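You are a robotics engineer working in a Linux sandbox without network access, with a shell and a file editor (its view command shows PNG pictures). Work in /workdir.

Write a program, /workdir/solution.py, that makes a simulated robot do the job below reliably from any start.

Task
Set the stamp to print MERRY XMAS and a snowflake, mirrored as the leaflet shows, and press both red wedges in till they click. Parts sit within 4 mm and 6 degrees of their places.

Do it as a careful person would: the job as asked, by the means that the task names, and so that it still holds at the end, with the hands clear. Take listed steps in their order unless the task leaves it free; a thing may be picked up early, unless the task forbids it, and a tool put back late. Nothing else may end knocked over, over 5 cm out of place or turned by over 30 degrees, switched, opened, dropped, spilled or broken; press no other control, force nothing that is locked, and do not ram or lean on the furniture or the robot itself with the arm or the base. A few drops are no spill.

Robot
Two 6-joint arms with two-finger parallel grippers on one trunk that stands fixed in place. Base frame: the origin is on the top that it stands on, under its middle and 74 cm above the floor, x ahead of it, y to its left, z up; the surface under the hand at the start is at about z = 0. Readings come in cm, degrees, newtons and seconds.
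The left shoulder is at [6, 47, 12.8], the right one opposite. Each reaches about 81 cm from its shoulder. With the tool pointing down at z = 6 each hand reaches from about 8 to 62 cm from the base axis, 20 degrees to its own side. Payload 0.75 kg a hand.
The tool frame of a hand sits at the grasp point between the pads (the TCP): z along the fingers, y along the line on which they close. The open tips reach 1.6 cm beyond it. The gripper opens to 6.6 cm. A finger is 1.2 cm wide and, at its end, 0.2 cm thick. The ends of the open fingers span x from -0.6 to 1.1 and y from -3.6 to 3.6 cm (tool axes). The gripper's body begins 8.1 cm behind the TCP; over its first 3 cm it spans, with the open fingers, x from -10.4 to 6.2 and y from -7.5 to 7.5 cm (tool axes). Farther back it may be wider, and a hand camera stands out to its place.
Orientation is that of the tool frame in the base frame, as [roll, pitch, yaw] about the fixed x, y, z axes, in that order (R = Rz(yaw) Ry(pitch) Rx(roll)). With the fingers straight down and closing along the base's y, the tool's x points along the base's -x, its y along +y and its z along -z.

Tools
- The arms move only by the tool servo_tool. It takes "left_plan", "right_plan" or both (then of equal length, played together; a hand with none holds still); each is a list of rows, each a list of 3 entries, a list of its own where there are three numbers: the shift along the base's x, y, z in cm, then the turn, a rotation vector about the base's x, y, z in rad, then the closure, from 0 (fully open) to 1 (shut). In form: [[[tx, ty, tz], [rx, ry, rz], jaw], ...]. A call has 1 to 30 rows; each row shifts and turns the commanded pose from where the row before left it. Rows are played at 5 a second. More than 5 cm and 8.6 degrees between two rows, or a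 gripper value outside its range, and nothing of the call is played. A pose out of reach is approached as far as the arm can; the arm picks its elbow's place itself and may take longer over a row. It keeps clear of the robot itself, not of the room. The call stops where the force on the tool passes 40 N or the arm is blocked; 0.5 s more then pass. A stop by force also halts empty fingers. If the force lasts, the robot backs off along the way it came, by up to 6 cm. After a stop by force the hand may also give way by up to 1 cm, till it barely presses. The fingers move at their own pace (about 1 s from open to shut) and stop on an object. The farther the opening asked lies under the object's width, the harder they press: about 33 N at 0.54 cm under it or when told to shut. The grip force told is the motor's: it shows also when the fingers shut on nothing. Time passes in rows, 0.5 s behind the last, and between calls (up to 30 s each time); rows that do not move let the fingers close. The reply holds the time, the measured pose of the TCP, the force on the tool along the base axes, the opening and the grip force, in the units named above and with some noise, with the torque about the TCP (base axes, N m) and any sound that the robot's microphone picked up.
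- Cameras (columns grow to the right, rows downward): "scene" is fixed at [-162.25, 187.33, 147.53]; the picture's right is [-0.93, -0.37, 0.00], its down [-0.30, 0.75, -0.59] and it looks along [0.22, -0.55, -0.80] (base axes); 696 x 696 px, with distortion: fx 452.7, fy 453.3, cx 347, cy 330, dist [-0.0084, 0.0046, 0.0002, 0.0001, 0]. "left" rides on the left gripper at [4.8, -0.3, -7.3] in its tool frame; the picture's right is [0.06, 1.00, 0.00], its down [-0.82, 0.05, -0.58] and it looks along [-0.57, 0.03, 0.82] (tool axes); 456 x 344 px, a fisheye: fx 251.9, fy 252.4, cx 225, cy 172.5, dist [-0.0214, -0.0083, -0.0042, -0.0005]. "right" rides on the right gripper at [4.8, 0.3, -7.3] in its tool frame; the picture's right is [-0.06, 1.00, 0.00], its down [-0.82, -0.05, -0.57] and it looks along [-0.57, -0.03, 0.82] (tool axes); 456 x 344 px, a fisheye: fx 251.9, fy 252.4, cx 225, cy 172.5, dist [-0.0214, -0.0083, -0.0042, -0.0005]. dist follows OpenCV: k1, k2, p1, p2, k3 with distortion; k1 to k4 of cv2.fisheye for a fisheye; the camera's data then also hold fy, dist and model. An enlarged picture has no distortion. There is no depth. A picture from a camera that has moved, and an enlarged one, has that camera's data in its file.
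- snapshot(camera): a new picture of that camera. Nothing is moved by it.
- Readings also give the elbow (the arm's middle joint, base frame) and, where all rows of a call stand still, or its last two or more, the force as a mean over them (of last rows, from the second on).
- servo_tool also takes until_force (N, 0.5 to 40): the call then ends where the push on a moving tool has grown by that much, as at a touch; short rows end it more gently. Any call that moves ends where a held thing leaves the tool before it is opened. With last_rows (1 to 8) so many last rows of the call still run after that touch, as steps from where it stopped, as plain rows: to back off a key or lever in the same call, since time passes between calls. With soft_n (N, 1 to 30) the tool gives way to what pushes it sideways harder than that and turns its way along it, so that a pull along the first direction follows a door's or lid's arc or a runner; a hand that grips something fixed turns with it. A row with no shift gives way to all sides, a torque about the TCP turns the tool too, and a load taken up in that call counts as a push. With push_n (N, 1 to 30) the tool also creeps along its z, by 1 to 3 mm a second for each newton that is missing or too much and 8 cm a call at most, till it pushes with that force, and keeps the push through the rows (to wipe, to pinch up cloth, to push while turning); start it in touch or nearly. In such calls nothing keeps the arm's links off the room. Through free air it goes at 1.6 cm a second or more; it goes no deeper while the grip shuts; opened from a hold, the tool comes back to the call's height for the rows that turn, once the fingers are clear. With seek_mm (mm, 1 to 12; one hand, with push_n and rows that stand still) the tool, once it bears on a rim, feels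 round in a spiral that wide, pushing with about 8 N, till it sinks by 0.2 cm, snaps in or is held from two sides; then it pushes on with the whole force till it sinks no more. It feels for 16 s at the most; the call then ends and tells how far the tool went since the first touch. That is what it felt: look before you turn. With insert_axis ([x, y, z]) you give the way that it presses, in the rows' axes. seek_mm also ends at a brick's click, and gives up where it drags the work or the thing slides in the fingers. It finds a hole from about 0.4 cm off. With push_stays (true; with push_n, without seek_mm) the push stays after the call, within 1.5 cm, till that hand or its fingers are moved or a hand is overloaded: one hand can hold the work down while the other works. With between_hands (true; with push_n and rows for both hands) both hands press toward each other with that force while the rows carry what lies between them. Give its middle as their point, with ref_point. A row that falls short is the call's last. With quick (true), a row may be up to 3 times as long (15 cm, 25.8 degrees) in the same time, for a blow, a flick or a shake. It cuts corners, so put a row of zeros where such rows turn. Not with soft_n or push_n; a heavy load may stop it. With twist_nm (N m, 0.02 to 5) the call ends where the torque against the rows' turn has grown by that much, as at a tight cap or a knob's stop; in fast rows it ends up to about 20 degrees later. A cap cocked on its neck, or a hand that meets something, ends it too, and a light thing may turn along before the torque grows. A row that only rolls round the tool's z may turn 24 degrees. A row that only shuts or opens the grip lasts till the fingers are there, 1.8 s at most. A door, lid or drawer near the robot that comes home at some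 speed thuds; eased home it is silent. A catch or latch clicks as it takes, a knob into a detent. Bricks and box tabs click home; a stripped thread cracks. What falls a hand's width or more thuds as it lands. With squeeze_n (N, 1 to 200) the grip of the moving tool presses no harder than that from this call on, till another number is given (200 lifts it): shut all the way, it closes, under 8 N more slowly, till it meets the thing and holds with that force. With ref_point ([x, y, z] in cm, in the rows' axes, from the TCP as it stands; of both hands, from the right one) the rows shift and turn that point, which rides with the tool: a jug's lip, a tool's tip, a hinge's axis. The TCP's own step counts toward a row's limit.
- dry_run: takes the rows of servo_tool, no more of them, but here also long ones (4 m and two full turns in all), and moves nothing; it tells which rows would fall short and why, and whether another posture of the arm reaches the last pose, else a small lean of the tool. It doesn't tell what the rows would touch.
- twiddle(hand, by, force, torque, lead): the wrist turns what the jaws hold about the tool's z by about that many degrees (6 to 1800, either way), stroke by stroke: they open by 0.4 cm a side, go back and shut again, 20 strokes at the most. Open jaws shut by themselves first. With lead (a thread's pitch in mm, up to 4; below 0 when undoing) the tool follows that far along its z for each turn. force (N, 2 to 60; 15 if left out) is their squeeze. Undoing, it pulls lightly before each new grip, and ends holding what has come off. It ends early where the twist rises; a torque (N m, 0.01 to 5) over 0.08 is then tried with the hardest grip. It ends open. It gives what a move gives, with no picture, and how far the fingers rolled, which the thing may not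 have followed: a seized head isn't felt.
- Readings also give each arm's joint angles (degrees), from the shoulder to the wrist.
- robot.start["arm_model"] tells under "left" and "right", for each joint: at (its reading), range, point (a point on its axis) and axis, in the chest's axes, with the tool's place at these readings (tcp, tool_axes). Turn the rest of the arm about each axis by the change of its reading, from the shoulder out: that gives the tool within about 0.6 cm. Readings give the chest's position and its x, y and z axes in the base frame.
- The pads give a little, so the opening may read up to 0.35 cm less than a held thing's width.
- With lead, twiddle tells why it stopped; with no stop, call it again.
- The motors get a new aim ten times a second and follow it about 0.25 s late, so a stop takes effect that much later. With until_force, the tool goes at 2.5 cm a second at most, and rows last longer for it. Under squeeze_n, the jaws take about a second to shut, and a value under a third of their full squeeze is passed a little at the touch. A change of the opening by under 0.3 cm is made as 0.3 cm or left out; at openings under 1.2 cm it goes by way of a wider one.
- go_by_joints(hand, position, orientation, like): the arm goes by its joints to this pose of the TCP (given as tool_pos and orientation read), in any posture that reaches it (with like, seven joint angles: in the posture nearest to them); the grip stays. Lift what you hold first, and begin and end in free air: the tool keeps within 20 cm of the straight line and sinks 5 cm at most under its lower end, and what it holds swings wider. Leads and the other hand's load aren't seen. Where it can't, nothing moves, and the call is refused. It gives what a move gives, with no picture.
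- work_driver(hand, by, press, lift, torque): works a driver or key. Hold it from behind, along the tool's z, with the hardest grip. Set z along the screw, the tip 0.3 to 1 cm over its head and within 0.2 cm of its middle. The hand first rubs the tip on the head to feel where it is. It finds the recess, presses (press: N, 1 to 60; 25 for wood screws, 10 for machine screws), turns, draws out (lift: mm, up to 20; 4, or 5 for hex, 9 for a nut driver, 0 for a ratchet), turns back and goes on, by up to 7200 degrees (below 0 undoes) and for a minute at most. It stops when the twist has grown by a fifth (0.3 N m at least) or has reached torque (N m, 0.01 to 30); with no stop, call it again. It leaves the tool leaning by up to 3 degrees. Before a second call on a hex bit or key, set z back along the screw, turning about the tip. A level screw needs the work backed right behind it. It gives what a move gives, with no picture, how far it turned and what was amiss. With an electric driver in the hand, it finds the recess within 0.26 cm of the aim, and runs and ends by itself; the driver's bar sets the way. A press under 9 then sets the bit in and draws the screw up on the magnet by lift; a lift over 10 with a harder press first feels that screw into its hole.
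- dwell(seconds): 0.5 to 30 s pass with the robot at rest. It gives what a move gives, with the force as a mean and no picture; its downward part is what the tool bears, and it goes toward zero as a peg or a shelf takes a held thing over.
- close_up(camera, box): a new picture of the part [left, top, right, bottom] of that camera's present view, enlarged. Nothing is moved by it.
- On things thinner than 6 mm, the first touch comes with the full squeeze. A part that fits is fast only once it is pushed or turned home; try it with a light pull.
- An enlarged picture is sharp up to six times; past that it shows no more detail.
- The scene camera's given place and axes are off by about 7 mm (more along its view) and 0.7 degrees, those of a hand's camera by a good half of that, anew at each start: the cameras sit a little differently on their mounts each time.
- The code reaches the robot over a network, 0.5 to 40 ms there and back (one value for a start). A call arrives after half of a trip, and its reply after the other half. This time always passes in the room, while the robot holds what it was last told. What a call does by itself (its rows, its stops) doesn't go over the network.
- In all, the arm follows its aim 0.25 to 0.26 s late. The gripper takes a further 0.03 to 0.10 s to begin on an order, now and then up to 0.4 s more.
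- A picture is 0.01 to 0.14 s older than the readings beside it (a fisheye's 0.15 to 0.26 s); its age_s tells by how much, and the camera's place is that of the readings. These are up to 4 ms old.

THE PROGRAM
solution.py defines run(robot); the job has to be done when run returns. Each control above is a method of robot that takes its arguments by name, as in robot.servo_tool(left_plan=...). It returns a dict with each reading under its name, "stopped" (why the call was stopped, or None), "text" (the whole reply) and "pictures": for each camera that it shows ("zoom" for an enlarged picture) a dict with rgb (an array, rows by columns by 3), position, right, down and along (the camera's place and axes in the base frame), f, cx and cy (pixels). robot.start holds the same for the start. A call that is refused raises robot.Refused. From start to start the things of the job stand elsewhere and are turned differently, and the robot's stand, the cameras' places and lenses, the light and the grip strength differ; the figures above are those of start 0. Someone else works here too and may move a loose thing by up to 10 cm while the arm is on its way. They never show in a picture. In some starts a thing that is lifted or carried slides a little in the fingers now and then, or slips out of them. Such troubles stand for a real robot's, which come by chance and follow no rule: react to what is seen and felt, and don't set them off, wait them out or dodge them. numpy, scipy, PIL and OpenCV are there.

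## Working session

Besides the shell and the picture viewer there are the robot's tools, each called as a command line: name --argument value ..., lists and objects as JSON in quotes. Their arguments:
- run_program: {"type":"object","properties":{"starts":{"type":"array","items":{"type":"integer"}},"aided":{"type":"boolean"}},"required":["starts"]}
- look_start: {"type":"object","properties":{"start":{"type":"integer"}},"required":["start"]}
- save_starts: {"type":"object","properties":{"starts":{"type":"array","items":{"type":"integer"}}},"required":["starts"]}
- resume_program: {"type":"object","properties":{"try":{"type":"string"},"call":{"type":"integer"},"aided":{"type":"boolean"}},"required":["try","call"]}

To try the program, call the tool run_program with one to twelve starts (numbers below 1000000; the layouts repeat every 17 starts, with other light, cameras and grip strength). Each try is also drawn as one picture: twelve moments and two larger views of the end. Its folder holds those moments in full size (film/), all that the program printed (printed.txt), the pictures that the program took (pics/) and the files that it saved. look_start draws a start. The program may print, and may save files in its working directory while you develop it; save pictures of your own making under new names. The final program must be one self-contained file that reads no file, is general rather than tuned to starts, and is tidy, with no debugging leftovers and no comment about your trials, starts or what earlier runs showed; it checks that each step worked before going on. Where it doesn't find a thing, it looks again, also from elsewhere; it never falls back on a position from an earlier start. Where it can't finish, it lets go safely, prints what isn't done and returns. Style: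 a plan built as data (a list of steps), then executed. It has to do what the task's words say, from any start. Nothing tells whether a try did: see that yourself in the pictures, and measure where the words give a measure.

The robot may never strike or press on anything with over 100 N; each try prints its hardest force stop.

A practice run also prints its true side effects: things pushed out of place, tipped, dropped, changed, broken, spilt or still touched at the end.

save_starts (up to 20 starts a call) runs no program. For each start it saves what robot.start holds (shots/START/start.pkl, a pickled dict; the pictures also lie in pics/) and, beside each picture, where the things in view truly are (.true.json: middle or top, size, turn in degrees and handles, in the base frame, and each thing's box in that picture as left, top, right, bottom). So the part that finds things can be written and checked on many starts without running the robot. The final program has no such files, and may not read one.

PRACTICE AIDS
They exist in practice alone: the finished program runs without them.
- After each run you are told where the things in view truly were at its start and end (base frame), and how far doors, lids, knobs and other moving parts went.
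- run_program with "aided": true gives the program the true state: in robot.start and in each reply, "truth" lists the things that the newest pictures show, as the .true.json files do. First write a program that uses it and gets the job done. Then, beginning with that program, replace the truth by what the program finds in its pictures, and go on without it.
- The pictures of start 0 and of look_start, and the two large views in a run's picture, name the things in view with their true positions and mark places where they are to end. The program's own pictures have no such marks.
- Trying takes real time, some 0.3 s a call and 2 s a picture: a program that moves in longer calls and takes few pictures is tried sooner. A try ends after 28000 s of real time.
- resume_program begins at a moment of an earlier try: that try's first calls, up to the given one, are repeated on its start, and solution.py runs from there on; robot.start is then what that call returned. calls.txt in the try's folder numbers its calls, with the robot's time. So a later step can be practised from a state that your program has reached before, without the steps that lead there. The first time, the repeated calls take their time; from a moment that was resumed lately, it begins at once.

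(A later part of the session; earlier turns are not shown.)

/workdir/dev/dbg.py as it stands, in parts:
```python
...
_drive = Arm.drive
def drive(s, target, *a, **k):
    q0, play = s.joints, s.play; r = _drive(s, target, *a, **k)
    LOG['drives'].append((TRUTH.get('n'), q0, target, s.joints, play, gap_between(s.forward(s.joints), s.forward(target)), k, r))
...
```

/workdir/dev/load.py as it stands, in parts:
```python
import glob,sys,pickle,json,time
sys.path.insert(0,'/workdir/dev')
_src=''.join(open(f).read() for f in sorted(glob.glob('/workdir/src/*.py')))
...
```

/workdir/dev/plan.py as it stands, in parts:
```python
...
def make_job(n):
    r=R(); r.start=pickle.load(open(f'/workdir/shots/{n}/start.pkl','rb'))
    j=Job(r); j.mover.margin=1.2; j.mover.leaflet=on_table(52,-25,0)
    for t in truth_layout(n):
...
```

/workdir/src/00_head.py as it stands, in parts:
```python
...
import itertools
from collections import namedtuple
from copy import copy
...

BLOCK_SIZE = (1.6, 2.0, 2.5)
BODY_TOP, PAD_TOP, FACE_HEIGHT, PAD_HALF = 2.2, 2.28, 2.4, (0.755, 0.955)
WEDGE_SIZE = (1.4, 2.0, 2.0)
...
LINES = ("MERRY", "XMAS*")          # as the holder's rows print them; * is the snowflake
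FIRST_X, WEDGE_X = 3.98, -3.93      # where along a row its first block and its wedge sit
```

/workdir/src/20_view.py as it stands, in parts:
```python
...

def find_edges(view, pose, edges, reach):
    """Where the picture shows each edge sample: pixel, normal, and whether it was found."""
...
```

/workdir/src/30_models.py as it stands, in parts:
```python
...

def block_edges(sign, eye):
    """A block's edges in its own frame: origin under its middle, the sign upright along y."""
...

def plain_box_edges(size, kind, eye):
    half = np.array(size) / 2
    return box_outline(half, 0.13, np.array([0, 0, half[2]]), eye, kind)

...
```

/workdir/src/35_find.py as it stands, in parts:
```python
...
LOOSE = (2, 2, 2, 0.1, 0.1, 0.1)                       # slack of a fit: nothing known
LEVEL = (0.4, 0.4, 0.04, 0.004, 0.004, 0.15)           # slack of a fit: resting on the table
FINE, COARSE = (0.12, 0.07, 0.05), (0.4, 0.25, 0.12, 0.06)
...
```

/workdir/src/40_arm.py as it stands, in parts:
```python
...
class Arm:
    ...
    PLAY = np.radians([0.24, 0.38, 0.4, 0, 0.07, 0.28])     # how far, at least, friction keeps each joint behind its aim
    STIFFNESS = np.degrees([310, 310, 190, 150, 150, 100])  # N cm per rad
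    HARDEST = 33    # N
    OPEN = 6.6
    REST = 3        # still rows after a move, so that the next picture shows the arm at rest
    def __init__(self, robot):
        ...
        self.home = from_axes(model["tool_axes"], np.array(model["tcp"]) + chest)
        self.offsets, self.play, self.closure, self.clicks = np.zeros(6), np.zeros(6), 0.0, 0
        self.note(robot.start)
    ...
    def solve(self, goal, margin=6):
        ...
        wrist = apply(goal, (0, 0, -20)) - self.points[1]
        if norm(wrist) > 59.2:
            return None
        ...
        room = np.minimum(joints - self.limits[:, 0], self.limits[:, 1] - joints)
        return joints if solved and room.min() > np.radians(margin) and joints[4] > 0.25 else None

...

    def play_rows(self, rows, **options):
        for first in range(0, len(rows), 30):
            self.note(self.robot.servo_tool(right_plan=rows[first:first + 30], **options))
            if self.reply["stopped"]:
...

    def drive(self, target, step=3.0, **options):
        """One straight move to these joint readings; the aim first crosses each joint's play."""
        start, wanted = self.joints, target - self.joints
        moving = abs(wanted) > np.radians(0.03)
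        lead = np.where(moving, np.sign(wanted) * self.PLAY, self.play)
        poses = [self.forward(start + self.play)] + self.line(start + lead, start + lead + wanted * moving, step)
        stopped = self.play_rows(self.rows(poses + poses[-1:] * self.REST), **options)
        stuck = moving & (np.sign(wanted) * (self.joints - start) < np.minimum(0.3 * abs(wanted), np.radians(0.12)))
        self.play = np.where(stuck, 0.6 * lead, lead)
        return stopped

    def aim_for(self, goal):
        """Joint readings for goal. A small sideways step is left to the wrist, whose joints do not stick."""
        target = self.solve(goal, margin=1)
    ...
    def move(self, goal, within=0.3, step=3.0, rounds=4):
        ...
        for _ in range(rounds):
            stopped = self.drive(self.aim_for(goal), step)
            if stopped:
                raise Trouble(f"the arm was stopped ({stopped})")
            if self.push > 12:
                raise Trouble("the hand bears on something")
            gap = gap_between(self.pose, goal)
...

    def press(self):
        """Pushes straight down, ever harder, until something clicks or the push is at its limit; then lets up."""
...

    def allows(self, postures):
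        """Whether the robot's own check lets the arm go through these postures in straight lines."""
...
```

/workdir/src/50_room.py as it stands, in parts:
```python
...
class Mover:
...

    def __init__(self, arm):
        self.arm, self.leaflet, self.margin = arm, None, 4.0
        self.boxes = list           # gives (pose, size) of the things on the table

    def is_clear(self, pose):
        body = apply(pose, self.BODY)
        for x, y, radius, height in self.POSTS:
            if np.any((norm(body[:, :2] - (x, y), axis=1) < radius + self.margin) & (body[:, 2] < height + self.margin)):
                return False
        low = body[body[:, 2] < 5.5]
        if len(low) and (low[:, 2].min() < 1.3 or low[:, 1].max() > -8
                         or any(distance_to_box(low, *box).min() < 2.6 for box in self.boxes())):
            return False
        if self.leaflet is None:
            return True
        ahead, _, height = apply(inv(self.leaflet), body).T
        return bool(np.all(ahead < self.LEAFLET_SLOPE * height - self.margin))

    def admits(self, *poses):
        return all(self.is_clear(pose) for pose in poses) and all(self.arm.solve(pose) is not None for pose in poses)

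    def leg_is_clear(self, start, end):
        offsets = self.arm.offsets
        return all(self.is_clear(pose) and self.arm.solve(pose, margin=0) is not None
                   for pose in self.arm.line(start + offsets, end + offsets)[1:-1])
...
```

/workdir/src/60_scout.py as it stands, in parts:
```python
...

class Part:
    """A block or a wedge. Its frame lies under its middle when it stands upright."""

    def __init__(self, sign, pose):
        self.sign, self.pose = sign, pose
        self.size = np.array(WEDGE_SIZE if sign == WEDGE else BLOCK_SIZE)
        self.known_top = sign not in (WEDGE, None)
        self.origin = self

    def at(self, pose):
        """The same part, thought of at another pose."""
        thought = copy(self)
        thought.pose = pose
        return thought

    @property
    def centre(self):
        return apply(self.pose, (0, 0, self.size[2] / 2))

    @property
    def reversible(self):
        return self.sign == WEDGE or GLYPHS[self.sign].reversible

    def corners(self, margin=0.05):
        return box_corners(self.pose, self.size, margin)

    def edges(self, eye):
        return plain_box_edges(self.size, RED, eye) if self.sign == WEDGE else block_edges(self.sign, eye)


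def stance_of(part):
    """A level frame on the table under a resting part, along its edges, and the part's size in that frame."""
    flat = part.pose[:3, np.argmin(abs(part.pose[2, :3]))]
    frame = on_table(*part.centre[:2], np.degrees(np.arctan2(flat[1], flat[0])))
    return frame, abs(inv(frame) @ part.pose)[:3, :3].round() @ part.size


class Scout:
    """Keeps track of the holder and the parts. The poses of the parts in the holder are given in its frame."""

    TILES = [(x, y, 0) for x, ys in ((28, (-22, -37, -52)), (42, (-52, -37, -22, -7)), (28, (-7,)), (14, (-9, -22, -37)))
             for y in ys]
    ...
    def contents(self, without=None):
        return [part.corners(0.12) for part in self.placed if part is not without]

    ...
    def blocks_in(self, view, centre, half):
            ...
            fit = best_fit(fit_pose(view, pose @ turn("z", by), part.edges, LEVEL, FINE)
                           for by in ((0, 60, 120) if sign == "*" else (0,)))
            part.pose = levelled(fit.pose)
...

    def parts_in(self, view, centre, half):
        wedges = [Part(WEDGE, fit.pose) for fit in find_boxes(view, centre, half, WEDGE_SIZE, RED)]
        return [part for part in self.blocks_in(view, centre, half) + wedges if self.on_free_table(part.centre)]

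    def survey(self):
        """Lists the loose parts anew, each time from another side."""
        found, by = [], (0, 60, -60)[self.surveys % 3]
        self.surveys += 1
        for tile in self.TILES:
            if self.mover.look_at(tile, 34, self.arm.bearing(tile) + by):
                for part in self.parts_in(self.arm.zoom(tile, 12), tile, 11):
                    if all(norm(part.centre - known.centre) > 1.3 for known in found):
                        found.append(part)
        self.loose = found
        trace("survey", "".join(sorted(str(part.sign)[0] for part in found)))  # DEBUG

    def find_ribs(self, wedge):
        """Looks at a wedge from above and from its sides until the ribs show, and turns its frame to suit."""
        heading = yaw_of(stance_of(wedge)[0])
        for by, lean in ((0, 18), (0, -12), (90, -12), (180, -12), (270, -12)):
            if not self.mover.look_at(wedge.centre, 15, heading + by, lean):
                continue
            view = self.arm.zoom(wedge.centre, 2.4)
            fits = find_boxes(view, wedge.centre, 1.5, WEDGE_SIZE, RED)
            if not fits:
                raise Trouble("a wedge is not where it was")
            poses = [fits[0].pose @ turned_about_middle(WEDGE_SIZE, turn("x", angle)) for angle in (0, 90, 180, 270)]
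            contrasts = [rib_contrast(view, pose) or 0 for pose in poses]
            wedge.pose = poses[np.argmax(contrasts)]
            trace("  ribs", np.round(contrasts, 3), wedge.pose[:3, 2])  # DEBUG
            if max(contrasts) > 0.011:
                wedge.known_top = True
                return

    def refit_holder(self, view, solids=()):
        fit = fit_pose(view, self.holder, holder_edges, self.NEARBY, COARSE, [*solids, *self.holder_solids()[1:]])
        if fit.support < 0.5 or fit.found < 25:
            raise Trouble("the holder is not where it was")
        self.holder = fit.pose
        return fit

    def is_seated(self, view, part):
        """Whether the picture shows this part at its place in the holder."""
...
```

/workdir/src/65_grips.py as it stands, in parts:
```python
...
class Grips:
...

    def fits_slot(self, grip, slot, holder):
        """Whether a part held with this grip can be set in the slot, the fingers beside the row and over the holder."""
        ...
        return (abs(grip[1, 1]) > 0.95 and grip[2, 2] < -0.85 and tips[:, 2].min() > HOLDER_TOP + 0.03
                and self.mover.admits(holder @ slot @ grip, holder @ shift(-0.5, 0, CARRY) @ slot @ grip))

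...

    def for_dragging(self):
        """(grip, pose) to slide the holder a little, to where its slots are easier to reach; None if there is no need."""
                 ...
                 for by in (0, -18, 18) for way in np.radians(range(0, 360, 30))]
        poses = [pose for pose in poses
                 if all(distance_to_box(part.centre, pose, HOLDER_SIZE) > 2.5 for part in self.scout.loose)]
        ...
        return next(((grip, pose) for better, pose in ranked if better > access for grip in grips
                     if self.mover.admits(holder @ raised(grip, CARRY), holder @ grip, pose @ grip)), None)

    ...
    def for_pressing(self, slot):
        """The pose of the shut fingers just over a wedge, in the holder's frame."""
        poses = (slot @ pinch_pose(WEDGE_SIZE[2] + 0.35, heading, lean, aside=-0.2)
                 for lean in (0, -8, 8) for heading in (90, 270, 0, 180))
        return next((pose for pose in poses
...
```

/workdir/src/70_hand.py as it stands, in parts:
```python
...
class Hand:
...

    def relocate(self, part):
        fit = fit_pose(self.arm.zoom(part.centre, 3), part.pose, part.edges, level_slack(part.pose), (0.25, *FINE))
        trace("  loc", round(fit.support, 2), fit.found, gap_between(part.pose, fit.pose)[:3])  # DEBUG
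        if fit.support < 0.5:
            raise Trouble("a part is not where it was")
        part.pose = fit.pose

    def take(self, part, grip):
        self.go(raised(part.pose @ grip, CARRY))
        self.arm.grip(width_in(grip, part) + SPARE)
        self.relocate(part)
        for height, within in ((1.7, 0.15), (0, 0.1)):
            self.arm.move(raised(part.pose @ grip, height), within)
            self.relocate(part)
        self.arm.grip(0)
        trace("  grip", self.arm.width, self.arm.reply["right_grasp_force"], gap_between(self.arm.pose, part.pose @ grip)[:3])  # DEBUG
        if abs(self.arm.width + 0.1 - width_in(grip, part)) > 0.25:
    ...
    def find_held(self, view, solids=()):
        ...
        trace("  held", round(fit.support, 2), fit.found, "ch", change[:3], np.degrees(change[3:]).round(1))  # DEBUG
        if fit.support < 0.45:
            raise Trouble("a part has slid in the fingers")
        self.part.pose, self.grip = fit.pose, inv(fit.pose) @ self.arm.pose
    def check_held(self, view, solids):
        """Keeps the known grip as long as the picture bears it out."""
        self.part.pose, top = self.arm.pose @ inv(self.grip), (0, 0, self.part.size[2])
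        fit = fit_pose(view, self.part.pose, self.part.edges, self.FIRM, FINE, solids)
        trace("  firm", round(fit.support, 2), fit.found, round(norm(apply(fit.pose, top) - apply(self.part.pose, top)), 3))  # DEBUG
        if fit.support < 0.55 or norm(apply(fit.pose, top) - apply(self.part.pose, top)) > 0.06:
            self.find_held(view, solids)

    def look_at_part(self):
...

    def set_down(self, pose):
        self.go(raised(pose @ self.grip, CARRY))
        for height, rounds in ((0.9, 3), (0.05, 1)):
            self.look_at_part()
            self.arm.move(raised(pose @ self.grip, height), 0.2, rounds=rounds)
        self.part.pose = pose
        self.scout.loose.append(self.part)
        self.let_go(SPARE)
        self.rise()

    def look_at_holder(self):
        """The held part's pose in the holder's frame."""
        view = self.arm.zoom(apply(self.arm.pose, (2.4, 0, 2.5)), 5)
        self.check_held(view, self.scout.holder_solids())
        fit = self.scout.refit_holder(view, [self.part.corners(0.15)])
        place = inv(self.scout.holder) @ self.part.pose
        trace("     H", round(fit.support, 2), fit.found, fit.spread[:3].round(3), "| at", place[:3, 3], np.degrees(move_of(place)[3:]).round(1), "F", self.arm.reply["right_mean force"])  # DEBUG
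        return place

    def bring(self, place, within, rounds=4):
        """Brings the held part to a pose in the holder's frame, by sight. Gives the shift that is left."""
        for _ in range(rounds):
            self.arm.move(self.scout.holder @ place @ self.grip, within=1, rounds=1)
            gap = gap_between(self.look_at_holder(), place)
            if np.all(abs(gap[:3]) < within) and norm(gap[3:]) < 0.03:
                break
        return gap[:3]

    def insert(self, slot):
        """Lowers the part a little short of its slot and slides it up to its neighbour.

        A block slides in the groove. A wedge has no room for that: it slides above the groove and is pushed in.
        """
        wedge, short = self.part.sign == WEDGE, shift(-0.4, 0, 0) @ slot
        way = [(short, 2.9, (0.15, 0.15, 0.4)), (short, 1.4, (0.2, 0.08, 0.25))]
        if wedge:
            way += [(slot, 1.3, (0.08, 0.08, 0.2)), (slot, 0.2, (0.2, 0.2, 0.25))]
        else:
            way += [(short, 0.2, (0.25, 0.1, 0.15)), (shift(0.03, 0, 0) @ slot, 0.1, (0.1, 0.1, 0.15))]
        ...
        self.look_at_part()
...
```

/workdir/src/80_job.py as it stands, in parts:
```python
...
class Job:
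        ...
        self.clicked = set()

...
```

```bash
cd /workdir && python3 - <<'E'
import sys; sys.path.insert(0,'dev')
from plan import *
for n in range(17):
    j=make_job(n); h=j.scout.holder
    print(n, 'holder', h[:2,3], round(yaw_of(h)), 'access', j.grips.access_to(h), 'dist', round(norm(h[:2,3]-[6,-47]),1), 'far', [ (p.sign[0], round(norm(p.centre[:2]-[6,-47]))) for p in j.scout.loose if norm(p.centre[:2]-[6,-47])>52 or norm(p.centre[:2]-[6,-47])<18], len(j.scout.loose))
E
```

```text
0 holder [ 18.3 -33.8] -12 access 0 dist 18.0 far [('M', 53), ('*', 18), ('w', 18)] 12
1 holder [ 38.  -21.6] 1 access 10 dist 40.9 far [('S', 57)] 12
2 holder [ 33.9 -16.8] 164 access 10 dist 41.1 far [('R', 62), ('R', 54)] 12
3 holder [ 29.5 -21.5] -94 access 10 dist 34.7 far [('R', 61)] 12
4 holder [ 39.2 -19.7] -74 access 10 dist 43.0 far [('M', 14), ('R', 53), ('A', 53)] 12
5 holder [ 39.8 -23.3] -77 access 10 dist 41.3 far [('X', 61), ('w', 16)] 12
6 holder [20.1 -9.2] -112 access 5 dist 40.3 far [('w', 54)] 12
7 holder [ 27.1 -35.1] 101 access 10 dist 24.2 far [('R', 18)] 12
8 holder [ 31.6 -17.9] -120 access 5 dist 38.8 far [('S', 53), ('*', 16)] 12
9 holder [ 34.  -23.7] 179 access 10 dist 36.4 far [('w', 13)] 10
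10 holder [ 30.9 -24.3] -85 access 10 dist 33.7 far [('*', 15)] 11
11 holder [ 30.6 -16.5] 84 access 10 dist 39.2 far [('M', 52), ('A', 56)] 12
12 holder [ 32.2 -37. ] -97 access 10 dist 28.0 far [('w', 52)] 12
13 holder [ 32.5 -33.6] 60 access 10 dist 29.7 far [('E', 53), ('w', 17)] 12
14 holder [ 28.6 -26.2] 100 access 10 dist 30.7 far [('M', 15)] 11
15 holder [12.8 -6.7] 85 access 0 dist 40.9 far [('w', 53)] 11
16 holder [ 10.3 -19.9] 179 access 10 dist 27.4 far [('S', 17)] 11
```

```bash
cd /workdir && cp -r src dev/src_v2 && python3 - <<'E'
import re
def sub(path, old, new, count=1):
    s=open(path).read()
    assert s.count(old)>=1, (path, old)
    assert count!=1 or s.count(old)==1, (path, old, s.count(old))
    open(path,'w').write(s.replace(old,new))
open('dev/ed.py','w').write('''def sub(path, old, new):
    path='/workdir/src/'+path
    s=open(path).read()
    assert s.count(old)==1, (path, old, s.count(old))
    open(path,'w').write(s.replace(old,new))
def between(path, start, end, new):
    """replace from start (incl.) up to end (excl.); end None = to the file's end"""
    path='/workdir/src/'+path
    s=open(path).read()
    assert s.count(start)==1, (path, start, s.count(start))
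    i=s.index(start); j=len(s) if end is None else s.index(end,i+1)
    open(path,'w').write(s[:i]+new+s[j:])
''')
E
python3 - <<'E'
import sys; sys.path.insert(0,'/workdir/dev')
from ed import *
# ---- head / models / find
sub('00_head.py','BLOCK_SIZE = (1.6, 2.0, 2.5)\n','BLOCK_SIZE, BODY_SIZE = (1.6, 2.0, 2.5), (1.6, 2.0, 2.25)\n')
sub('20_view.py','''def find_edges(view''','''def moved_edges(pose, edges):
    return np.c_[apply(pose, edges[:, :3]), edges[:, 3:6] @ pose[:3, :3].T, edges[:, 6:9] @ pose[:3, :3].T, edges[:, 9]]


def find_edges(view''')
sub('30_models.py','''def plain_box_edges(size, kind, eye):
    half = np.array(size) / 2
    return box_outline(half, 0.13, np.array([0, 0, half[2]]), eye, kind)''','''def plain_box_edges(size, kind, eye):
    half = np.array(size) / 2
    return box_outline(half, 0.13 if kind == RED else 0.06, np.array([0, 0, half[2]]), eye, kind)''')
sub('35_find.py','LEVEL = (0.4, 0.4, 0.04, 0.004, 0.004, 0.15)  ','LEVEL = (0.4, 0.4, 0.15, 0.01, 0.01, 0.15)    ')
# ---- arm
sub('40_arm.py','STIFFNESS = np.degrees([310, 310, 190, 150, 150, 100])','STIFFNESS = np.degrees([310, 310, 380, 200, 200, 100])')
sub('40_arm.py','    HARDEST = 33    # N\n','    TOUCH, BEARING, HARDEST = 5, 12, 33                     # N\n')
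sub('40_arm.py','self.offsets, self.play, self.closure, self.clicks = np.zeros(6), np.zeros(6), 0.0, 0','self.offsets, self.play, self.closure, self.clicks = np.zeros(6), np.zeros(6), 0.0, 0')
sub('40_arm.py','if norm(wrist) > 59.2:','if norm(wrist) > 59.8 - 0.1 * margin:')
sub('40_arm.py','and joints[4] > 0.25 else None','and joints[4] > 0.19 + 0.01 * margin else None')
sub('40_arm.py','''    def drive(self, target, step=3.0, **options):
        """One straight move to these joint readings; the aim first crosses each joint's play."""
        start, wanted = self.joints, target - self.joints
''','''    def drive(self, goal, step=3.0):
        """One straight move towards goal; the aim first crosses each joint's play."""
        start, wanted = self.joints, self.aim_for(goal) - self.joints
''')
sub('40_arm.py','''poses + poses[-1:] * self.REST), **options)''','''poses + poses[-1:] * self.REST))''')
sub('40_arm.py','''        self.play = np.where(stuck, 0.6 * lead, lead)
        return stopped
''','''        self.play = np.where(stuck, 0.6 * lead, lead)
        if stopped:
            self.play = np.zeros(6)
            raise Trouble("the arm was stopped")
''')
sub('40_arm.py','''    def play_rows(self, rows, **options):
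        for first in range(0, len(rows), 30):
            self.note(self.robot.servo_tool(right_plan=rows[first:first + 30], **options))''','''    def play_rows(self, rows):
        for first in range(0, len(rows), 30):
            self.note(self.robot.servo_tool(right_plan=rows[first:first + 30]))''')
sub('40_arm.py','''            stopped = self.drive(self.aim_for(goal), step)
            if stopped:
                raise Trouble(f"the arm was stopped ({stopped})")
            if self.push > 12:
''','''            self.drive(goal, step)
            if self.push > self.BEARING:
''')
between('40_arm.py','    def press(self):','    def allows(self','''    def nudge(self, height):
        self.play_rows(self.rows([np.eye(4)] + [shift(0, 0, height)] * (1 + self.REST)))

    def touch(self, depth):
        """Goes straight down in small steps until the tool bears on something, which has to be within that depth."""
        lowest = self.pose[2, 3] - depth
        for _ in range(20):
            if self.push > self.TOUCH:
                return
            if self.pose[2, 3] < lowest:
                break
            self.nudge(-0.15)
            trace("   touch", self.reply["right_mean force"], round(self.pose[2, 3] - lowest - depth, 2))  # DEBUG
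        raise Trouble("the hand meets nothing")

    def ease(self):
        """Raises the aim until the tool no longer bears on anything."""
        for _ in range(20):
            if self.push < self.TOUCH - 1:
                return
            self.nudge(0.2)

    def press(self):
        """Pushes straight down, ever harder, until something clicks or the push is at its limit; then lets up."""
        aim, clicks, start = self.joints + self.play, self.clicks, self.pose
        step = -2.5 * self.chain(self.joints)[1][2] / self.STIFFNESS
        aims = [self.forward(aim)]
        while (self.clicks == clicks and self.push < self.HARDEST and len(aims) < 20
               and norm(gap_between(start, self.pose)[:3]) < 1):
            aims.append(self.forward(aim + len(aims) * step))
            if self.play_rows(self.rows(aims[-2:] + aims[-1:] * self.REST)):
                return
            trace("   press", self.reply["right_mean force"], gap_between(start, self.pose)[:3], self.clicks)  # DEBUG
        self.play_rows(self.rows(aims[::-1] + aims[:1] * self.REST))

''')
# ---- mover
between('50_room.py','    def __init__(self, arm):','    def leg_is_clear','''    def __init__(self, arm):
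        self.arm, self.leaflet, self.margin = arm, None, 3.4
        self.boxes = list           # gives (pose, size) of the things on the table

    def is_clear(self, pose, spare=0.0):
        body, margin = apply(pose, self.BODY), self.margin + spare
        for x, y, radius, height in self.POSTS:
            if np.any((norm(body[:, :2] - (x, y), axis=1) < radius + margin) & (body[:, 2] < height + margin)):
                return False
        low = body[body[:, 2] < 4.9 + spare]
        if len(low) and (low[:, 2].min() < 0.7 + spare or low[:, 1].max() > -7.4 - spare
                         or any(distance_to_box(low, *box).min() < 2 + spare for box in self.boxes())):
            return False
        if self.leaflet is None:
            return True
        ahead, _, height = apply(inv(self.leaflet), body).T
        return bool(np.all(ahead < self.LEAFLET_SLOPE * height - margin))

    def admits(self, *poses, spare=0.6):
        """Whether the poses are clear and in reach, with some room to spare for what is only planned."""
        return (all(self.is_clear(pose, spare) for pose in poses)
                and all(self.arm.solve(pose, 1.5 + 7.5 * spare) is not None for pose in poses))

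''')
# ---- scout
between('60_scout.py','class Part:','def stance_of','''class Part:
    """A block or a wedge. Its frame lies under its middle when it stands upright. An unread block has no sign."""

    def __init__(self, sign, pose):
        self.sign, self.pose = sign, pose
        self.known_top = sign in GLYPHS
        self.origin = self

    def at(self, pose):
        """The same part, thought of at another pose."""
        thought = copy(self)
        thought.pose = pose
        return thought

    @property
    def body_size(self):
        return np.array(WEDGE_SIZE if self.sign == WEDGE else BODY_SIZE)

    @property
    def size(self):
        return np.array(BLOCK_SIZE) if self.sign in GLYPHS else self.body_size

    @property
    def colour(self):
        return RED if self.sign == WEDGE else WOOD

    @property
    def centre(self):
        return apply(self.pose, (0, 0, self.size[2] / 2))

    @property
    def reversible(self):
        return self.sign not in GLYPHS or GLYPHS[self.sign].reversible

    def corners(self, margin=0.05):
        return box_corners(self.pose, self.size, margin)

    def solid(self):
        """What the part hides, with some to spare; its own sign stays in sight."""
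        return box_corners(self.pose, self.body_size + (0.24, 0.24, 0))

    def edges(self, eye):
        if self.sign in GLYPHS and unit(eye - (0, 0, FACE_HEIGHT))[2] > 0.3:
            return block_edges(self.sign, eye)
        return plain_box_edges(self.body_size, self.colour, eye)


''')
between('60_scout.py','    TILES = [','    NEARBY','''    TILES = [(x, y, 0) for x, ys in ((28, (-22, -37, -52)), (42, (-52, -37, -22, -7)), (28, (-7,)), (14, (-9, -22, -37)),
                                     (2, (-25,)), (15, (6,)), (30, (6,)), (42, (6, -66)), (28, (-66,)), (16, (-60,)))
             for y in ys]
''')
sub('60_scout.py','return [part.corners(0.12) for part in self.placed if part is not without]','return [part.solid() for part in self.placed if part is not without]')
between('60_scout.py','    def parts_in(self','    def is_seated','''    def parts_in(self, view, centre, half):
        parts = self.blocks_in(view, centre, half)
        parts += [Part(WEDGE, fit.pose) for fit in find_boxes(view, centre, half, WEDGE_SIZE, RED)]
        parts += [Part(None, fit.pose) for fit in find_boxes(view, centre, half, BODY_SIZE, WOOD)]
        return [part for part in parts if self.on_free_table(part.centre)]

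    def survey(self, held):
        """Lists the loose parts anew, each time from another side, until none is missing."""
        found, by = [], (0, 60, -60)[self.surveys % 3]
        self.surveys += 1
        for tile in self.TILES:
            if not Counter(SIGNS) - Counter(part.sign for part in found + self.placed + held):
                break
            if self.mover.look_at(tile, 34, self.arm.bearing(tile) + by):
                seen, found = found + self.parts_in(self.arm.zoom(tile, 12), tile, 11), []
                for part in sorted(seen, key=lambda part: part.sign is None):
                    if all(norm(part.centre - known.centre) > 1.3 for known in found):
                        found.append(part)
        self.loose = found
        trace("survey", "".join(sorted(str(part.sign)[0] for part in found)))  # DEBUG

    def find_ribs(self, view, wedge):
        poses = [wedge.pose @ turned_about_middle(WEDGE_SIZE, turn("x", angle)) for angle in (0, 90, 180, 270)]
        contrasts = [rib_contrast(view, pose) or 0 for pose in poses]
        wedge.pose, wedge.known_top = poses[np.argmax(contrasts)], max(contrasts) > 0.011
        trace("  ribs", np.round(contrasts, 3), wedge.pose[:3, 2])  # DEBUG

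    def find_sign(self, view, block):
        """Reads the sign on whichever side of a lying block faces the camera."""
        frame, size = stance_of(block)
        for quarter in range(4):
            face = frame @ turn("z", 90 * quarter) @ shift(size[quarter % 2] / 2 + 0.15, 0, size[2] / 2) @ turn("y", 90)
            if unit(apply(inv(face), view.eye))[2] < 0.35:
                continue
            for _, sign, pose in self.reader.find(view, face, 0.5):
                edges = partial(block_edges, sign)
                fit = best_fit(fit_pose(view, pose @ turn("z", by), edges, (0.3, 0.3, 0.3, 0.05, 0.05, 0.1), (0.2, *FINE))
                               for by in turns_alike(sign))
                trace("  side", sign, round(fit.support, 2), fit.found, fit.pose[:3, 2])  # DEBUG
                if fit.support > 0.6:
                    block.sign, block.pose, block.known_top = sign, fit.pose, True

    def examine(self, part):
        """Looks at a part from above and from its sides until its top shows, and turns its frame to suit."""
        heading = yaw_of(stance_of(part)[0])
        for by, lean in ((0, 18), (0, -12), (90, -12), (180, -12), (270, -12)):
            if part.known_top or not self.mover.look_at(part.centre, 15, heading + by, lean):
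                continue
            view = self.arm.zoom(part.centre, 2.8)
            upright = [] if part.sign == WEDGE else self.blocks_in(view, part.centre, 1.2)
            if upright:
                part.sign, part.pose, part.known_top = upright[0].sign, upright[0].pose, True
                return
            fits = find_boxes(view, part.centre, 1.5, part.body_size, part.colour)
            if not fits:
                raise Trouble("a part is not where it was")
            part.sign, part.pose = WEDGE if part.sign == WEDGE else None, fits[0].pose
            (self.find_ribs if part.sign == WEDGE else self.find_sign)(view, part)

    def stamp_edges(self, eye):
        """The edges of the holder, and some of those of the signs in it."""
        signs = [moved_edges(part.pose, GLYPHS[part.sign].edges(apply(inv(part.pose), eye))[::4])
                 for part in self.placed if part.sign in GLYPHS]
        return np.vstack([holder_edges(eye), *signs])

    def refit_holder(self, view, solids=()):
        fit = fit_pose(view, self.holder, self.stamp_edges, self.NEARBY, COARSE, [*solids, *self.holder_solids()[1:]])
        trace("     h", round(fit.support, 2), fit.found, fit.spread[:3].round(3), gap_between(self.holder, fit.pose)[:3])  # DEBUG
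        if fit.support < 0.5 or fit.found < 25:
            raise Trouble("the holder is not where it was")
        self.holder = fit.pose

''')
sub('60_scout.py','''                           for by in ((0, 60, 120) if sign == "*" else (0,)))''','''                           for by in turns_alike(sign))''')
sub('30_models.py','''def block_edges(sign, eye):''','''def turns_alike(sign):
    """The turns of a block at which its sign looks the same though its body does not."""
    return (0, 60, 120) if sign == "*" else (0,)


def block_edges(sign, eye):''')
sub('00_head.py','from collections import namedtuple','from collections import Counter, namedtuple')
sub('00_head.py','FIRST_X, WEDGE_X','SIGNS = [sign for line in LINES for sign in (*line, WEDGE)]\nFIRST_X, WEDGE_X')
# ---- grips
sub('65_grips.py','def fits_slot(self, grip, slot, holder):','def fits_slot(self, grip, slot, holder, spare=0.6):')
sub('65_grips.py','holder @ shift(-0.5, 0, CARRY) @ slot @ grip))','holder @ shift(-0.5, 0, CARRY) @ slot @ grip, spare=spare))')
between('65_grips.py','    def for_dragging(self):','        poses = [pose for pose in poses','''    def for_shifting(self, home):
        """(grip, pose) to put the holder a little beside home, where its slots are easier to reach, if there is a need."""
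        holder = levelled(self.scout.holder)
        access = self.access_to(holder)
        if access >= 3:
            return None
        poses = [shift(3.8 * np.cos(way), 3.8 * np.sin(way), 0) @ home @ turn("z", by)
                 for by in (0, -18, 18) for way in np.radians(range(0, 360, 30))]
''')
sub('65_grips.py','holder @ grip, pose @ grip)), None)','holder @ grip, pose @ grip, pose @ raised(grip, CARRY))), None)')
sub('65_grips.py','''        poses = (slot @ pinch_pose(WEDGE_SIZE[2] + 0.35, heading, lean, aside=-0.2)
                 for lean in (0, -8, 8) for heading in (90, 270, 0, 180))''','''        poses = (slot @ pinch_pose(WEDGE_SIZE[2] + 0.5, heading, lean, aside=-0.15)
                 for lean in (0, -8, 8) for heading in (0, 180))''')
# ---- hand
between('70_hand.py','    def relocate(self','    def take(self','''    def relocate(self, part):
        view = self.arm.zoom(part.centre, 3)

        def fit_from(x, y, by):
            guess = shift(*part.centre + (x, y, 0)) @ turn("z", by) @ shift(*-part.centre) @ part.pose
            return fit_pose(view, guess, part.edges, level_slack(guess), (0.25, *FINE), self.scout.holder_solids())

        fit = fit_from(0, 0, 0)
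        if fit.support < 0.7:
            fit = best_fit(itertools.starmap(fit_from, itertools.product((-0.4, 0, 0.4), (-0.4, 0, 0.4), (-12, 0, 12))))
        trace("  loc", round(fit.support, 2), fit.found, gap_between(part.pose, fit.pose)[:3])  # DEBUG
        if fit.support < 0.58:
            raise Trouble("a part is not where it was")
        part.pose = fit.pose

''')
sub('70_hand.py','''        if fit.support < 0.45:
            raise Trouble("a part has slid''','''        if fit.support < 0.45 or fit.found < 20:
            raise Trouble("a part has slid''')
sub('70_hand.py','''        self.part.pose, top = self.arm.pose @ inv(self.grip), (0, 0, self.part.size[2])
        fit = fit_pose(view, self.part.pose, self.part.edges, self.FIRM, FINE, solids)
''','''        self.part.pose, top = self.arm.pose @ inv(self.grip), (0, 0, self.part.size[2])
        sunk = apply(inv(self.scout.holder), self.part.pose[:3, 3])[2] < HOLDER_TOP + 0.12
        if self.part.sign == WEDGE and sunk and self.arm.holds:     # too little of it shows
            return
        fit = fit_pose(view, self.part.pose, self.part.edges, self.FIRM, FINE, solids)
''')
between('70_hand.py','    def set_down(self',None,'''    def set_down(self, pose):
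        self.go(raised(pose @ self.grip, CARRY))
        for height in (1.5, 0.5):
            self.look_at_part()
            self.arm.move(raised(pose @ self.grip, height), 0.25, rounds=2)
        self.arm.touch(1.3)
        self.part.pose, self.part.known_top = pose, False
        self.scout.loose.append(self.part)
        self.let_go(SPARE)
        self.rise()

    def look_at_holder(self):
        """The held part's pose in the holder's frame."""
        view = self.arm.zoom(apply(self.arm.pose, (2.4, 0, 2.5)), 5)
        self.check_held(view, self.scout.holder_solids())
        self.scout.refit_holder(view, [self.part.corners(0.15)])
        place = inv(self.scout.holder) @ self.part.pose
        trace("        at", place[:3, 3], np.degrees(move_of(place)[3:]).round(1), "F", self.arm.reply["right_mean force"])  # DEBUG
        return place

    def step_to(self, place):
        """One move of the held part towards a pose in the holder's frame. Gives the pose that it is then seen at."""
        self.arm.drive(self.scout.holder @ place @ self.grip)
        self.arm.ease()
        return self.look_at_holder()

    def bring(self, place, within):
        for _ in range(5):
            gap = gap_between(self.step_to(place), place)
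            if np.all(abs(gap[:3]) < within) and norm(gap[3:]) < 0.03:
                return
        if np.any(abs(gap[:3]) > np.array(within) + 0.25):
            raise Trouble("a part does not go where it should")

    def enter(self, place, leeway):
        """Lowers the part into the groove. Where it catches on the rim, it is lined up anew, against its drift."""
        aim = place
        for _ in range(7):
            self.bring(raised(aim, 1.2), (leeway, 0.05, 0.2))
            gap = gap_between(self.step_to(raised(aim, 0.4)), raised(place, 0.4))
            if gap[2] > -0.25:
                return
            trace("  caught", gap[:3])  # DEBUG
            aim = shift(0.5 * gap[0], 0.5 * gap[1], 0) @ aim
        raise Trouble("a part does not go into the groove")

    def insert(self, slot):
        """Lowers the part a little short of its slot and slides it up to its neighbour.

        A block slides in the groove. A wedge has no room for that: it slides above the groove and is pressed in.
        """
        short, clicks = shift(-0.4, 0, 0) @ slot, self.arm.clicks
        self.go(self.scout.holder @ raised(short, CARRY - FLOOR) @ self.grip)
        self.look_at_part()
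        self.look_at_holder()
        self.bring(raised(short, 2.9), (0.15, 0.15, 0.4))
        self.bring(raised(short, 1.45), (0.2, 0.15, 0.3))
        if self.part.sign == WEDGE:
            self.enter(slot, 0.08)
            self.arm.touch(0.9)
            if self.arm.clicks == clicks:
                self.arm.press()
        else:
            self.enter(short, 0.2)
            self.bring(shift(0.03, 0, 0.1) @ slot, (0.1, 0.1, 0.15))
        part, self.part.pose = self.part, slot
        self.let_go(0.8)
        self.rise()
        view = self.arm.zoom(apply(self.scout.holder @ slot, (0, 0, 1)), 6)
        self.scout.refit_holder(view, [apply(self.scout.holder, part.corners(0.12))])
        if not self.scout.is_seated(view, part) and part.sign != WEDGE:
            raise Trouble("a part does not sit in its place")
        self.scout.placed.append(part)

    def press(self, pose):
        """Presses with the shut fingers from this pose in the holder's frame."""
        self.go(self.scout.holder @ raised(pose, 3))
        self.arm.grip(0)
        for height in (0.8, 0):
            self.scout.refit_holder(self.arm.zoom(apply(self.scout.holder, (-3, 0, HOLDER_TOP)), 6))
            self.arm.move(self.scout.holder @ raised(pose, height), within=0.12)
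        self.arm.touch(1)
        self.arm.press()
        self.rise()

    def shift_holder(self, grip, goal):
        """Takes the empty holder by the rib between its grooves and lifts it over to goal."""
        self.go(self.scout.holder @ raised(grip, CARRY))
        self.arm.grip(3.7)
        for height in (1.7, 0):
            self.scout.refit_holder(self.arm.zoom(self.scout.holder[:3, 3], 7))
            self.arm.move(self.scout.holder @ raised(grip, height), within=0.15)
        self.arm.grip(0)
        if not self.arm.holds:
            raise Trouble("the fingers missed the holder")
        for pose, height in ((self.scout.holder, 1.3), (goal, 1.3), (goal, 0.5)):
            self.arm.move(raised(pose @ grip, height), step=0.6)
        self.arm.touch(1.3)
        self.let_go(SPARE)
        self.rise()


''')
# ---- job
sub('80_job.py','self.calibrated = self.surveyed = self.dragged = False\n        self.clicked = set()','self.calibrated = self.surveyed = False\n        self.home, self.clicked = None, set()')
sub('80_job.py','''self.mover.leaflet, self.mover.margin, self.calibrated = leaflet, 1.2, True
''','''self.mover.leaflet, self.mover.margin, self.calibrated = leaflet, 0.6, True
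                self.home = self.scout.holder
''')
sub('80_job.py','self.scout.survey()','self.scout.survey([self.hand.part] if self.hand.part else [])')
between('80_job.py','    def free_holder(self','        if part.known_top and','''    def free_holder(self):
        """Shifts the holder by a few centimetres where the hand has too little room over it."""
        self.take_stock()
        for _ in range(2):
            choice = self.grips.for_shifting(self.home)
            if choice is None:
                return
            trace("shift", choice[1][:2, 3] - self.scout.holder[:2, 3], yaw_of(choice[1]) - yaw_of(self.scout.holder))  # DEBUG
            self.hand.shift_holder(*choice)
            self.scout.search_holder(LEVEL)

    def fetch(self, sign, slot):
        """Takes a part for the slot, or else turns or moves it to where it can be taken for it."""
        self.take_stock()
        parts = [part for part in self.scout.loose if part.sign in (sign, None)]
        if not parts:
            raise Trouble("the part is nowhere to be seen")
        part = min(parts, key=lambda part: (part.sign is None, tilt_of(part.pose) > 20, norm(part.centre - Mover.HUB)))
        self.scout.examine(part)
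        trace(sign, part.sign, part.centre, round(tilt_of(part.pose)))  # DEBUG
        if part.sign not in (sign, None):
            return
''')
sub('80_job.py','''        self.hand.set_down(choice[1])
        part.known_top = part.sign != WEDGE
''','''        self.hand.set_down(choice[1])
''')
sub('80_job.py','self.grips.fits_slot(self.hand.grip, slot, self.scout.holder):','self.grips.fits_slot(self.hand.grip, slot, self.scout.holder, 0):')
sub('80_job.py','for _ in range(8):','for _ in range(12):')
E
sed -i 's/j.mover.margin=1.2/j.mover.margin=0.6/' dev/plan.py
python3 - <<'E'
s=open('/workdir/dev/dbg.py').read()
s=s.replace("""def drive(s, target, *a, **k):
    q0, play = s.joints, s.play; r = _drive(s, target, *a, **k)""","""def drive(s, goal, *a, **k):
    q0, play, target = s.joints, s.play, s.aim_for(goal); r = _drive(s, goal, *a, **k)""")
open('/workdir/dev/dbg.py','w').write(s)
E
dev/build.sh
```

```text
1589 main.py
```

run_program --starts '[0,1,6,15]' --aided true

```text
start 0: the program ran to its end; ended at 722 s after 667 calls; force stops 0; side effects: none; picture: runs/017_start0/film.png
truly, at the start (base frame, cm): type holder middle [18.3, -33.8, 0.8], turned -12.0 degrees; letter m block middle [39.5, -6.2, 1.3], turned 153.0 degrees; letter e block middle [36.5, -27.0, 1.3], turned 42.0 degrees; letter r block middle [41.6, -21.0, 1.3], turned 64.0 degrees; letter r block middle [28.0, -26.9, 1.3], turned -83.0 degrees; letter y block middle [25.6, -11.9, 1.3], turned 2.0 degrees; letter x block middle [12.1, -10.0, 1.3], turned 98.0 degrees; letter m block middle [24.4, -22.5, 1.3], turned 136.0 degrees; letter a block middle [28.6, -21.5, 1.3], turned -16.0 degrees; letter s block middle [35.7, -19.7, 1.3], turned 29.0 degrees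; snowflake block middle [23.2, -50.4, 1.3], turned 142.0 degrees; red wedge middle [23.4, -42.6, 0.7], turned 118.0 degrees; red wedge middle [46.9, -18.3, 0.7], turned 160.0 degrees; thick rainbow tag middle [40.5, 49.3, 2.3], turned -90.0 degrees; rainbow trimmings board middle [34.0, 46.0, 1.1], turned -90.0 degrees; sample card middle [43.5, 27.5, 0.5], turned -90.0 degrees
truly, at the end (base frame, cm): type holder middle [18.4, -30.0, 0.8], turned -12.0 degrees; letter m block middle [20.3, -32.6, 1.9], turned -13.0 degrees; letter e block middle [21.2, -28.3, 1.9], turned -12.0 degrees; letter r block middle [18.1, -27.6, 1.9], turned -12.0 degrees; letter r block middle [19.7, -27.9, 1.9], turned -12.0 degrees; letter y block middle [16.6, -27.3, 1.9], turned -12.0 degrees; letter x block middle [21.8, -33.0, 1.9], turned -12.0 degrees; letter m block middle [22.7, -28.7, 1.9], turned -12.0 degrees; letter a block middle [18.7, -32.2, 1.9], turned -13.0 degrees; letter s block middle [17.2, -31.9, 1.9], turned -13.0 degrees; snowflake block middle [15.6, -31.6, 1.9], turned 167.0 degrees; red wedge middle [14.9, -26.9, 1.7], turned -13.0 degrees; red wedge middle [14.0, -31.2, 1.7], turned -12.0 degrees; thick rainbow tag middle [40.5, 49.3, 2.3], turned -90.0 degrees; rainbow trimmings board middle [34.0, 46.0, 1.1], turned -90.0 degrees; sample card middle [43.5, 27.5, 0.5], turned -90.0 degrees
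The stamp is set and locked.
time 721.7 calls 667 pics 221 cpu 30

start 1: the program ran to its end; ended at 402 s after 398 calls; force stops 0; side effects: type is still touched; picture: runs/017_start1/film.png
truly, at the start (base frame, cm): type holder middle [38.0, -21.6, 0.8], turned 1.0 degrees; letter m block middle [24.6, -9.4, 1.3], turned -174.0 degrees; letter e block middle [32.1, -13.2, 1.3], turned -124.0 degrees; letter r block middle [27.5, -2.5, 1.3], turned -5.0 degrees; letter r block middle [24.1, -23.6, 1.3], turned -174.0 degrees; letter y block middle [29.5, -54.3, 1.3], turned 107.0 degrees; letter x block middle [26.3, -30.0, 1.3], turned -68.0 degrees; letter m block middle [25.2, -34.2, 1.3], turned -68.0 degrees; letter a block middle [35.4, -40.4, 1.3], turned -159.0 degrees; letter s block middle [44.5, -4.5, 1.3], turned -74.0 degrees; snowflake block middle [35.9, -35.4, 1.3], turned -66.0 degrees; red wedge middle [40.6, -30.6, 0.7], turned 28.0 degrees; red wedge middle [18.4, -33.6, 0.7], turned 105.0 degrees; thick rainbow tag middle [40.5, 49.3, 2.3], turned -90.0 degrees; rainbow trimmings board middle [34.0, 46.0, 1.1], turned -90.0 degrees; sample card middle [43.5, 27.5, 0.5], turned -90.0 degrees
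truly, at the end (base frame, cm): type holder middle [38.0, -21.6, 0.8], turned 1.0 degrees; letter r block middle [37.1, -19.5, 1.9], turned 1.0 degrees; letter y block middle [35.5, -19.5, 1.9], turned 2.0 degrees; letter s block middle [44.3, -4.4, 6.1], turned -73.0 degrees; thick burgundy tag middle [40.5, 5.7, 2.3], turned -90.0 degrees; burgundy trimmings board middle [34.0, 9.0, 1.1], turned -90.0 degrees; gold jewel middle [44.0, 13.0, 2.5], turned -90.0 degrees; gold jewel middle [38.5, 13.0, 2.5], turned -90.0 degrees; gold jewel middle [33.0, 13.0, 2.5], turned -90.0 degrees; thick rainbow tag middle [40.5, 49.3, 2.3], turned -90.0 degrees; gold joy topper middle [25.5, 9.0, 2.5], turned -90.0 degrees; rainbow trimmings board middle [34.0, 46.0, 1.1], turned -90.0 degrees; stamp leaflet middle [60.6, -25.6, 13.3], turned -90.0 degrees; sample card middle [43.5, 27.5, 0.5], turned -90.0 degrees; joy tag leaflet middle [62.6, 27.5, 13.3], turned -90.0 degrees
While setting S in row 2: a part has slid in the fingers.
   at call 397
While setting S in row 2: a pose is out of reach.
   at call 397
While setting S in row 2: a pose is out of reach.
   at call 397
While setting S in row 2: a pose is out of reach.
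   at call 397
While setting S in row 2: a pose is out of reach.
   at call 397
While taking the hand away: a part has slid in the fingers.
   at call 398
While taking the hand away: a pose is out of reach.
   at call 398
While taking the hand away: a pose is out of reach.
   at call 398
While taking the hand away: a pose is out of reach.
   at call 398
While taking the hand away: a pose is out of reach.
   at call 398
Not done: setting S in row 2; setting * in row 2; setting the wedge in row 1; pressing the wedge in row 1 till it clicks; setting the wedge in row 2; pressing the wedge in row 2 till it clicks; checking the stamp; taking the hand away.
time 400.6 calls 398 pics 159 cpu 20

start 6: the program ran to its end; ended at 1021 s after 909 calls; force stops 0; side effects: none; picture: runs/017_start6/film.png
truly, at the start (base frame, cm): type holder middle [20.1, -9.2, 0.8], turned -112.0 degrees; letter m block middle [32.1, -22.6, 1.3], turned -8.0 degrees; letter e block middle [46.8, -28.8, 1.3], turned -20.0 degrees; letter r block middle [38.3, -22.9, 1.3], turned -100.0 degrees; letter r block middle [41.3, -42.2, 1.3], turned -44.0 degrees; letter y block middle [21.7, -19.9, 1.3], turned -86.0 degrees; letter x block middle [44.6, -12.5, 1.3], turned 18.0 degrees; letter m block middle [41.6, -31.8, 1.3], turned 126.0 degrees; letter a block middle [27.1, -26.4, 1.3], turned 105.0 degrees; letter s block middle [30.8, -18.7, 1.3], turned -20.0 degrees; snowflake block middle [32.1, -40.5, 1.3], turned -32.0 degrees; red wedge middle [47.7, -24.5, 0.7], turned 140.0 degrees; red wedge middle [33.5, -1.0, 0.7], turned 134.0 degrees; gold joy topper middle [25.5, 9.0, 2.5], turned -90.0 degrees; thick burgundy tag middle [40.5, 5.7, 2.3], turned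 -90.0 degrees; burgundy trimmings board middle [34.0, 9.0, 1.1], turned -90.0 degrees
truly, at the end (base frame, cm): type holder middle [20.1, -9.3, 0.8], turned -113.0 degrees; letter m block middle [20.7, -13.4, 1.4], turned -43.0 degrees; letter e block middle [46.8, -28.8, 1.3], turned -20.0 degrees; letter r block middle [38.3, -22.9, 1.3], turned -100.0 degrees; letter r block middle [41.3, -42.2, 1.3], turned -44.0 degrees; letter y block middle [21.7, -19.9, 1.3], turned -86.0 degrees; letter x block middle [44.6, -12.5, 1.3], turned 18.0 degrees; letter m block middle [29.8, -51.2, 1.3], turned 130.0 degrees; letter a block middle [27.1, -26.4, 1.3], turned 105.0 degrees; letter s block middle [30.8, -18.7, 1.3], turned -20.0 degrees; snowflake block middle [32.1, -40.5, 1.3], turned -32.0 degrees; red wedge middle [47.7, -24.5, 0.7], turned 140.0 degrees; red wedge middle [33.5, -1.0, 0.7], turned 134.0 degrees; rainbow trimmings board middle [34.0, 46.0, 1.1], turned -90.0 degrees; thick rainbow tag middle [40.5, 49.3, 2.3], turned -90.0 degrees; sample card middle [43.5, 27.5, 0.5], turned -90.0 degrees
While setting M in row 1: a part does not sit in its place.
   at call 118
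While setting M in row 1: a part does not go into the groove.
   at call 320
While setting M in row 1: a part does not go where it should.
   at call 457
While setting M in row 1: a part does not go into the groove.
   at call 661
While setting M in row 1: a part does not go where it should.
   at call 837
Not done: setting M in row 1; setting E in row 1; setting R in row 1; setting R in row 1; setting Y in row 1; setting X in row 2; setting M in row 2; setting A in row 2; setting S in row 2; setting * in row 2; setting the wedge in row 1; pressing the wedge in row 1 till it clicks; setting the wedge in row 2; pressing the wedge in row 2 till it clicks; checking the stamp.
time 1020.9 calls 909 pics 248 cpu 39

start 15: the program ran to its end; ended at 906 s after 804 calls; force stops 0; side effects: none; picture: runs/017_start15/film.png
truly, at the start (base frame, cm): type holder middle [12.8, -6.7, 0.8], turned 85.0 degrees; letter m block middle [32.9, -4.9, 1.3], turned -9.0 degrees; letter e block middle [32.5, -13.8, 1.3], turned 151.0 degrees; letter r block middle [42.2, -17.6, 1.3], turned 30.0 degrees; letter y block middle [29.0, -22.9, 1.3], turned -63.0 degrees; letter x block middle [37.2, -18.0, 1.3], turned -67.0 degrees; letter m block middle [21.9, -24.3, 1.3], turned 162.0 degrees; letter a block middle [39.1, -32.8, 1.3], turned 82.0 degrees; letter s block middle [34.5, -28.7, 1.3], turned -106.0 degrees; snowflake block middle [34.0, -42.1, 1.3], turned -142.0 degrees; red wedge middle [46.6, -13.0, 0.7], turned -45.0 degrees; red wedge middle [27.1, -35.1, 0.7], turned -124.0 degrees; thick rainbow tag middle [40.5, 49.3, 2.3], turned -90.0 degrees; rainbow trimmings board middle [34.0, 46.0, 1.1], turned -90.0 degrees; sample card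 middle [43.5, 27.5, 0.5], turned -90.0 degrees; joy tag leaflet middle [62.6, 27.5, 13.3], turned -90.0 degrees
truly, at the end (base frame, cm): type holder middle [16.6, -6.5, 0.8], turned 103.0 degrees; letter m block middle [18.1, -3.7, 1.9], turned 103.0 degrees; letter e block middle [13.9, -4.7, 1.9], turned 103.0 degrees; letter r block middle [14.6, -7.8, 1.9], turned 103.0 degrees; letter r block middle [14.2, -6.3, 1.9], turned 103.0 degrees; letter y block middle [15.0, -9.4, 1.9], turned 103.0 degrees; letter x block middle [17.8, -2.2, 1.9], turned -77.0 degrees; letter m block middle [13.5, -3.2, 1.9], turned 103.0 degrees; letter a block middle [18.5, -5.2, 1.9], turned 103.0 degrees; letter s block middle [18.9, -6.8, 1.9], turned -77.0 degrees; snowflake block middle [19.2, -8.3, 1.9], turned -77.0 degrees; red wedge middle [19.6, -10.0, 1.7], turned -77.0 degrees; red wedge middle [15.3, -11.0, 1.7], turned -76.0 degrees; thick rainbow tag middle [40.5, 49.3, 2.3], turned -90.0 degrees; rainbow trimmings board middle [34.0, 46.0, 1.1], turned -90.0 degrees; sample card middle [43.5, 27.5, 0.5], turned -90.0 degrees
The stamp is set and locked.
time 905.9 calls 804 pics 255 cpu 31
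```

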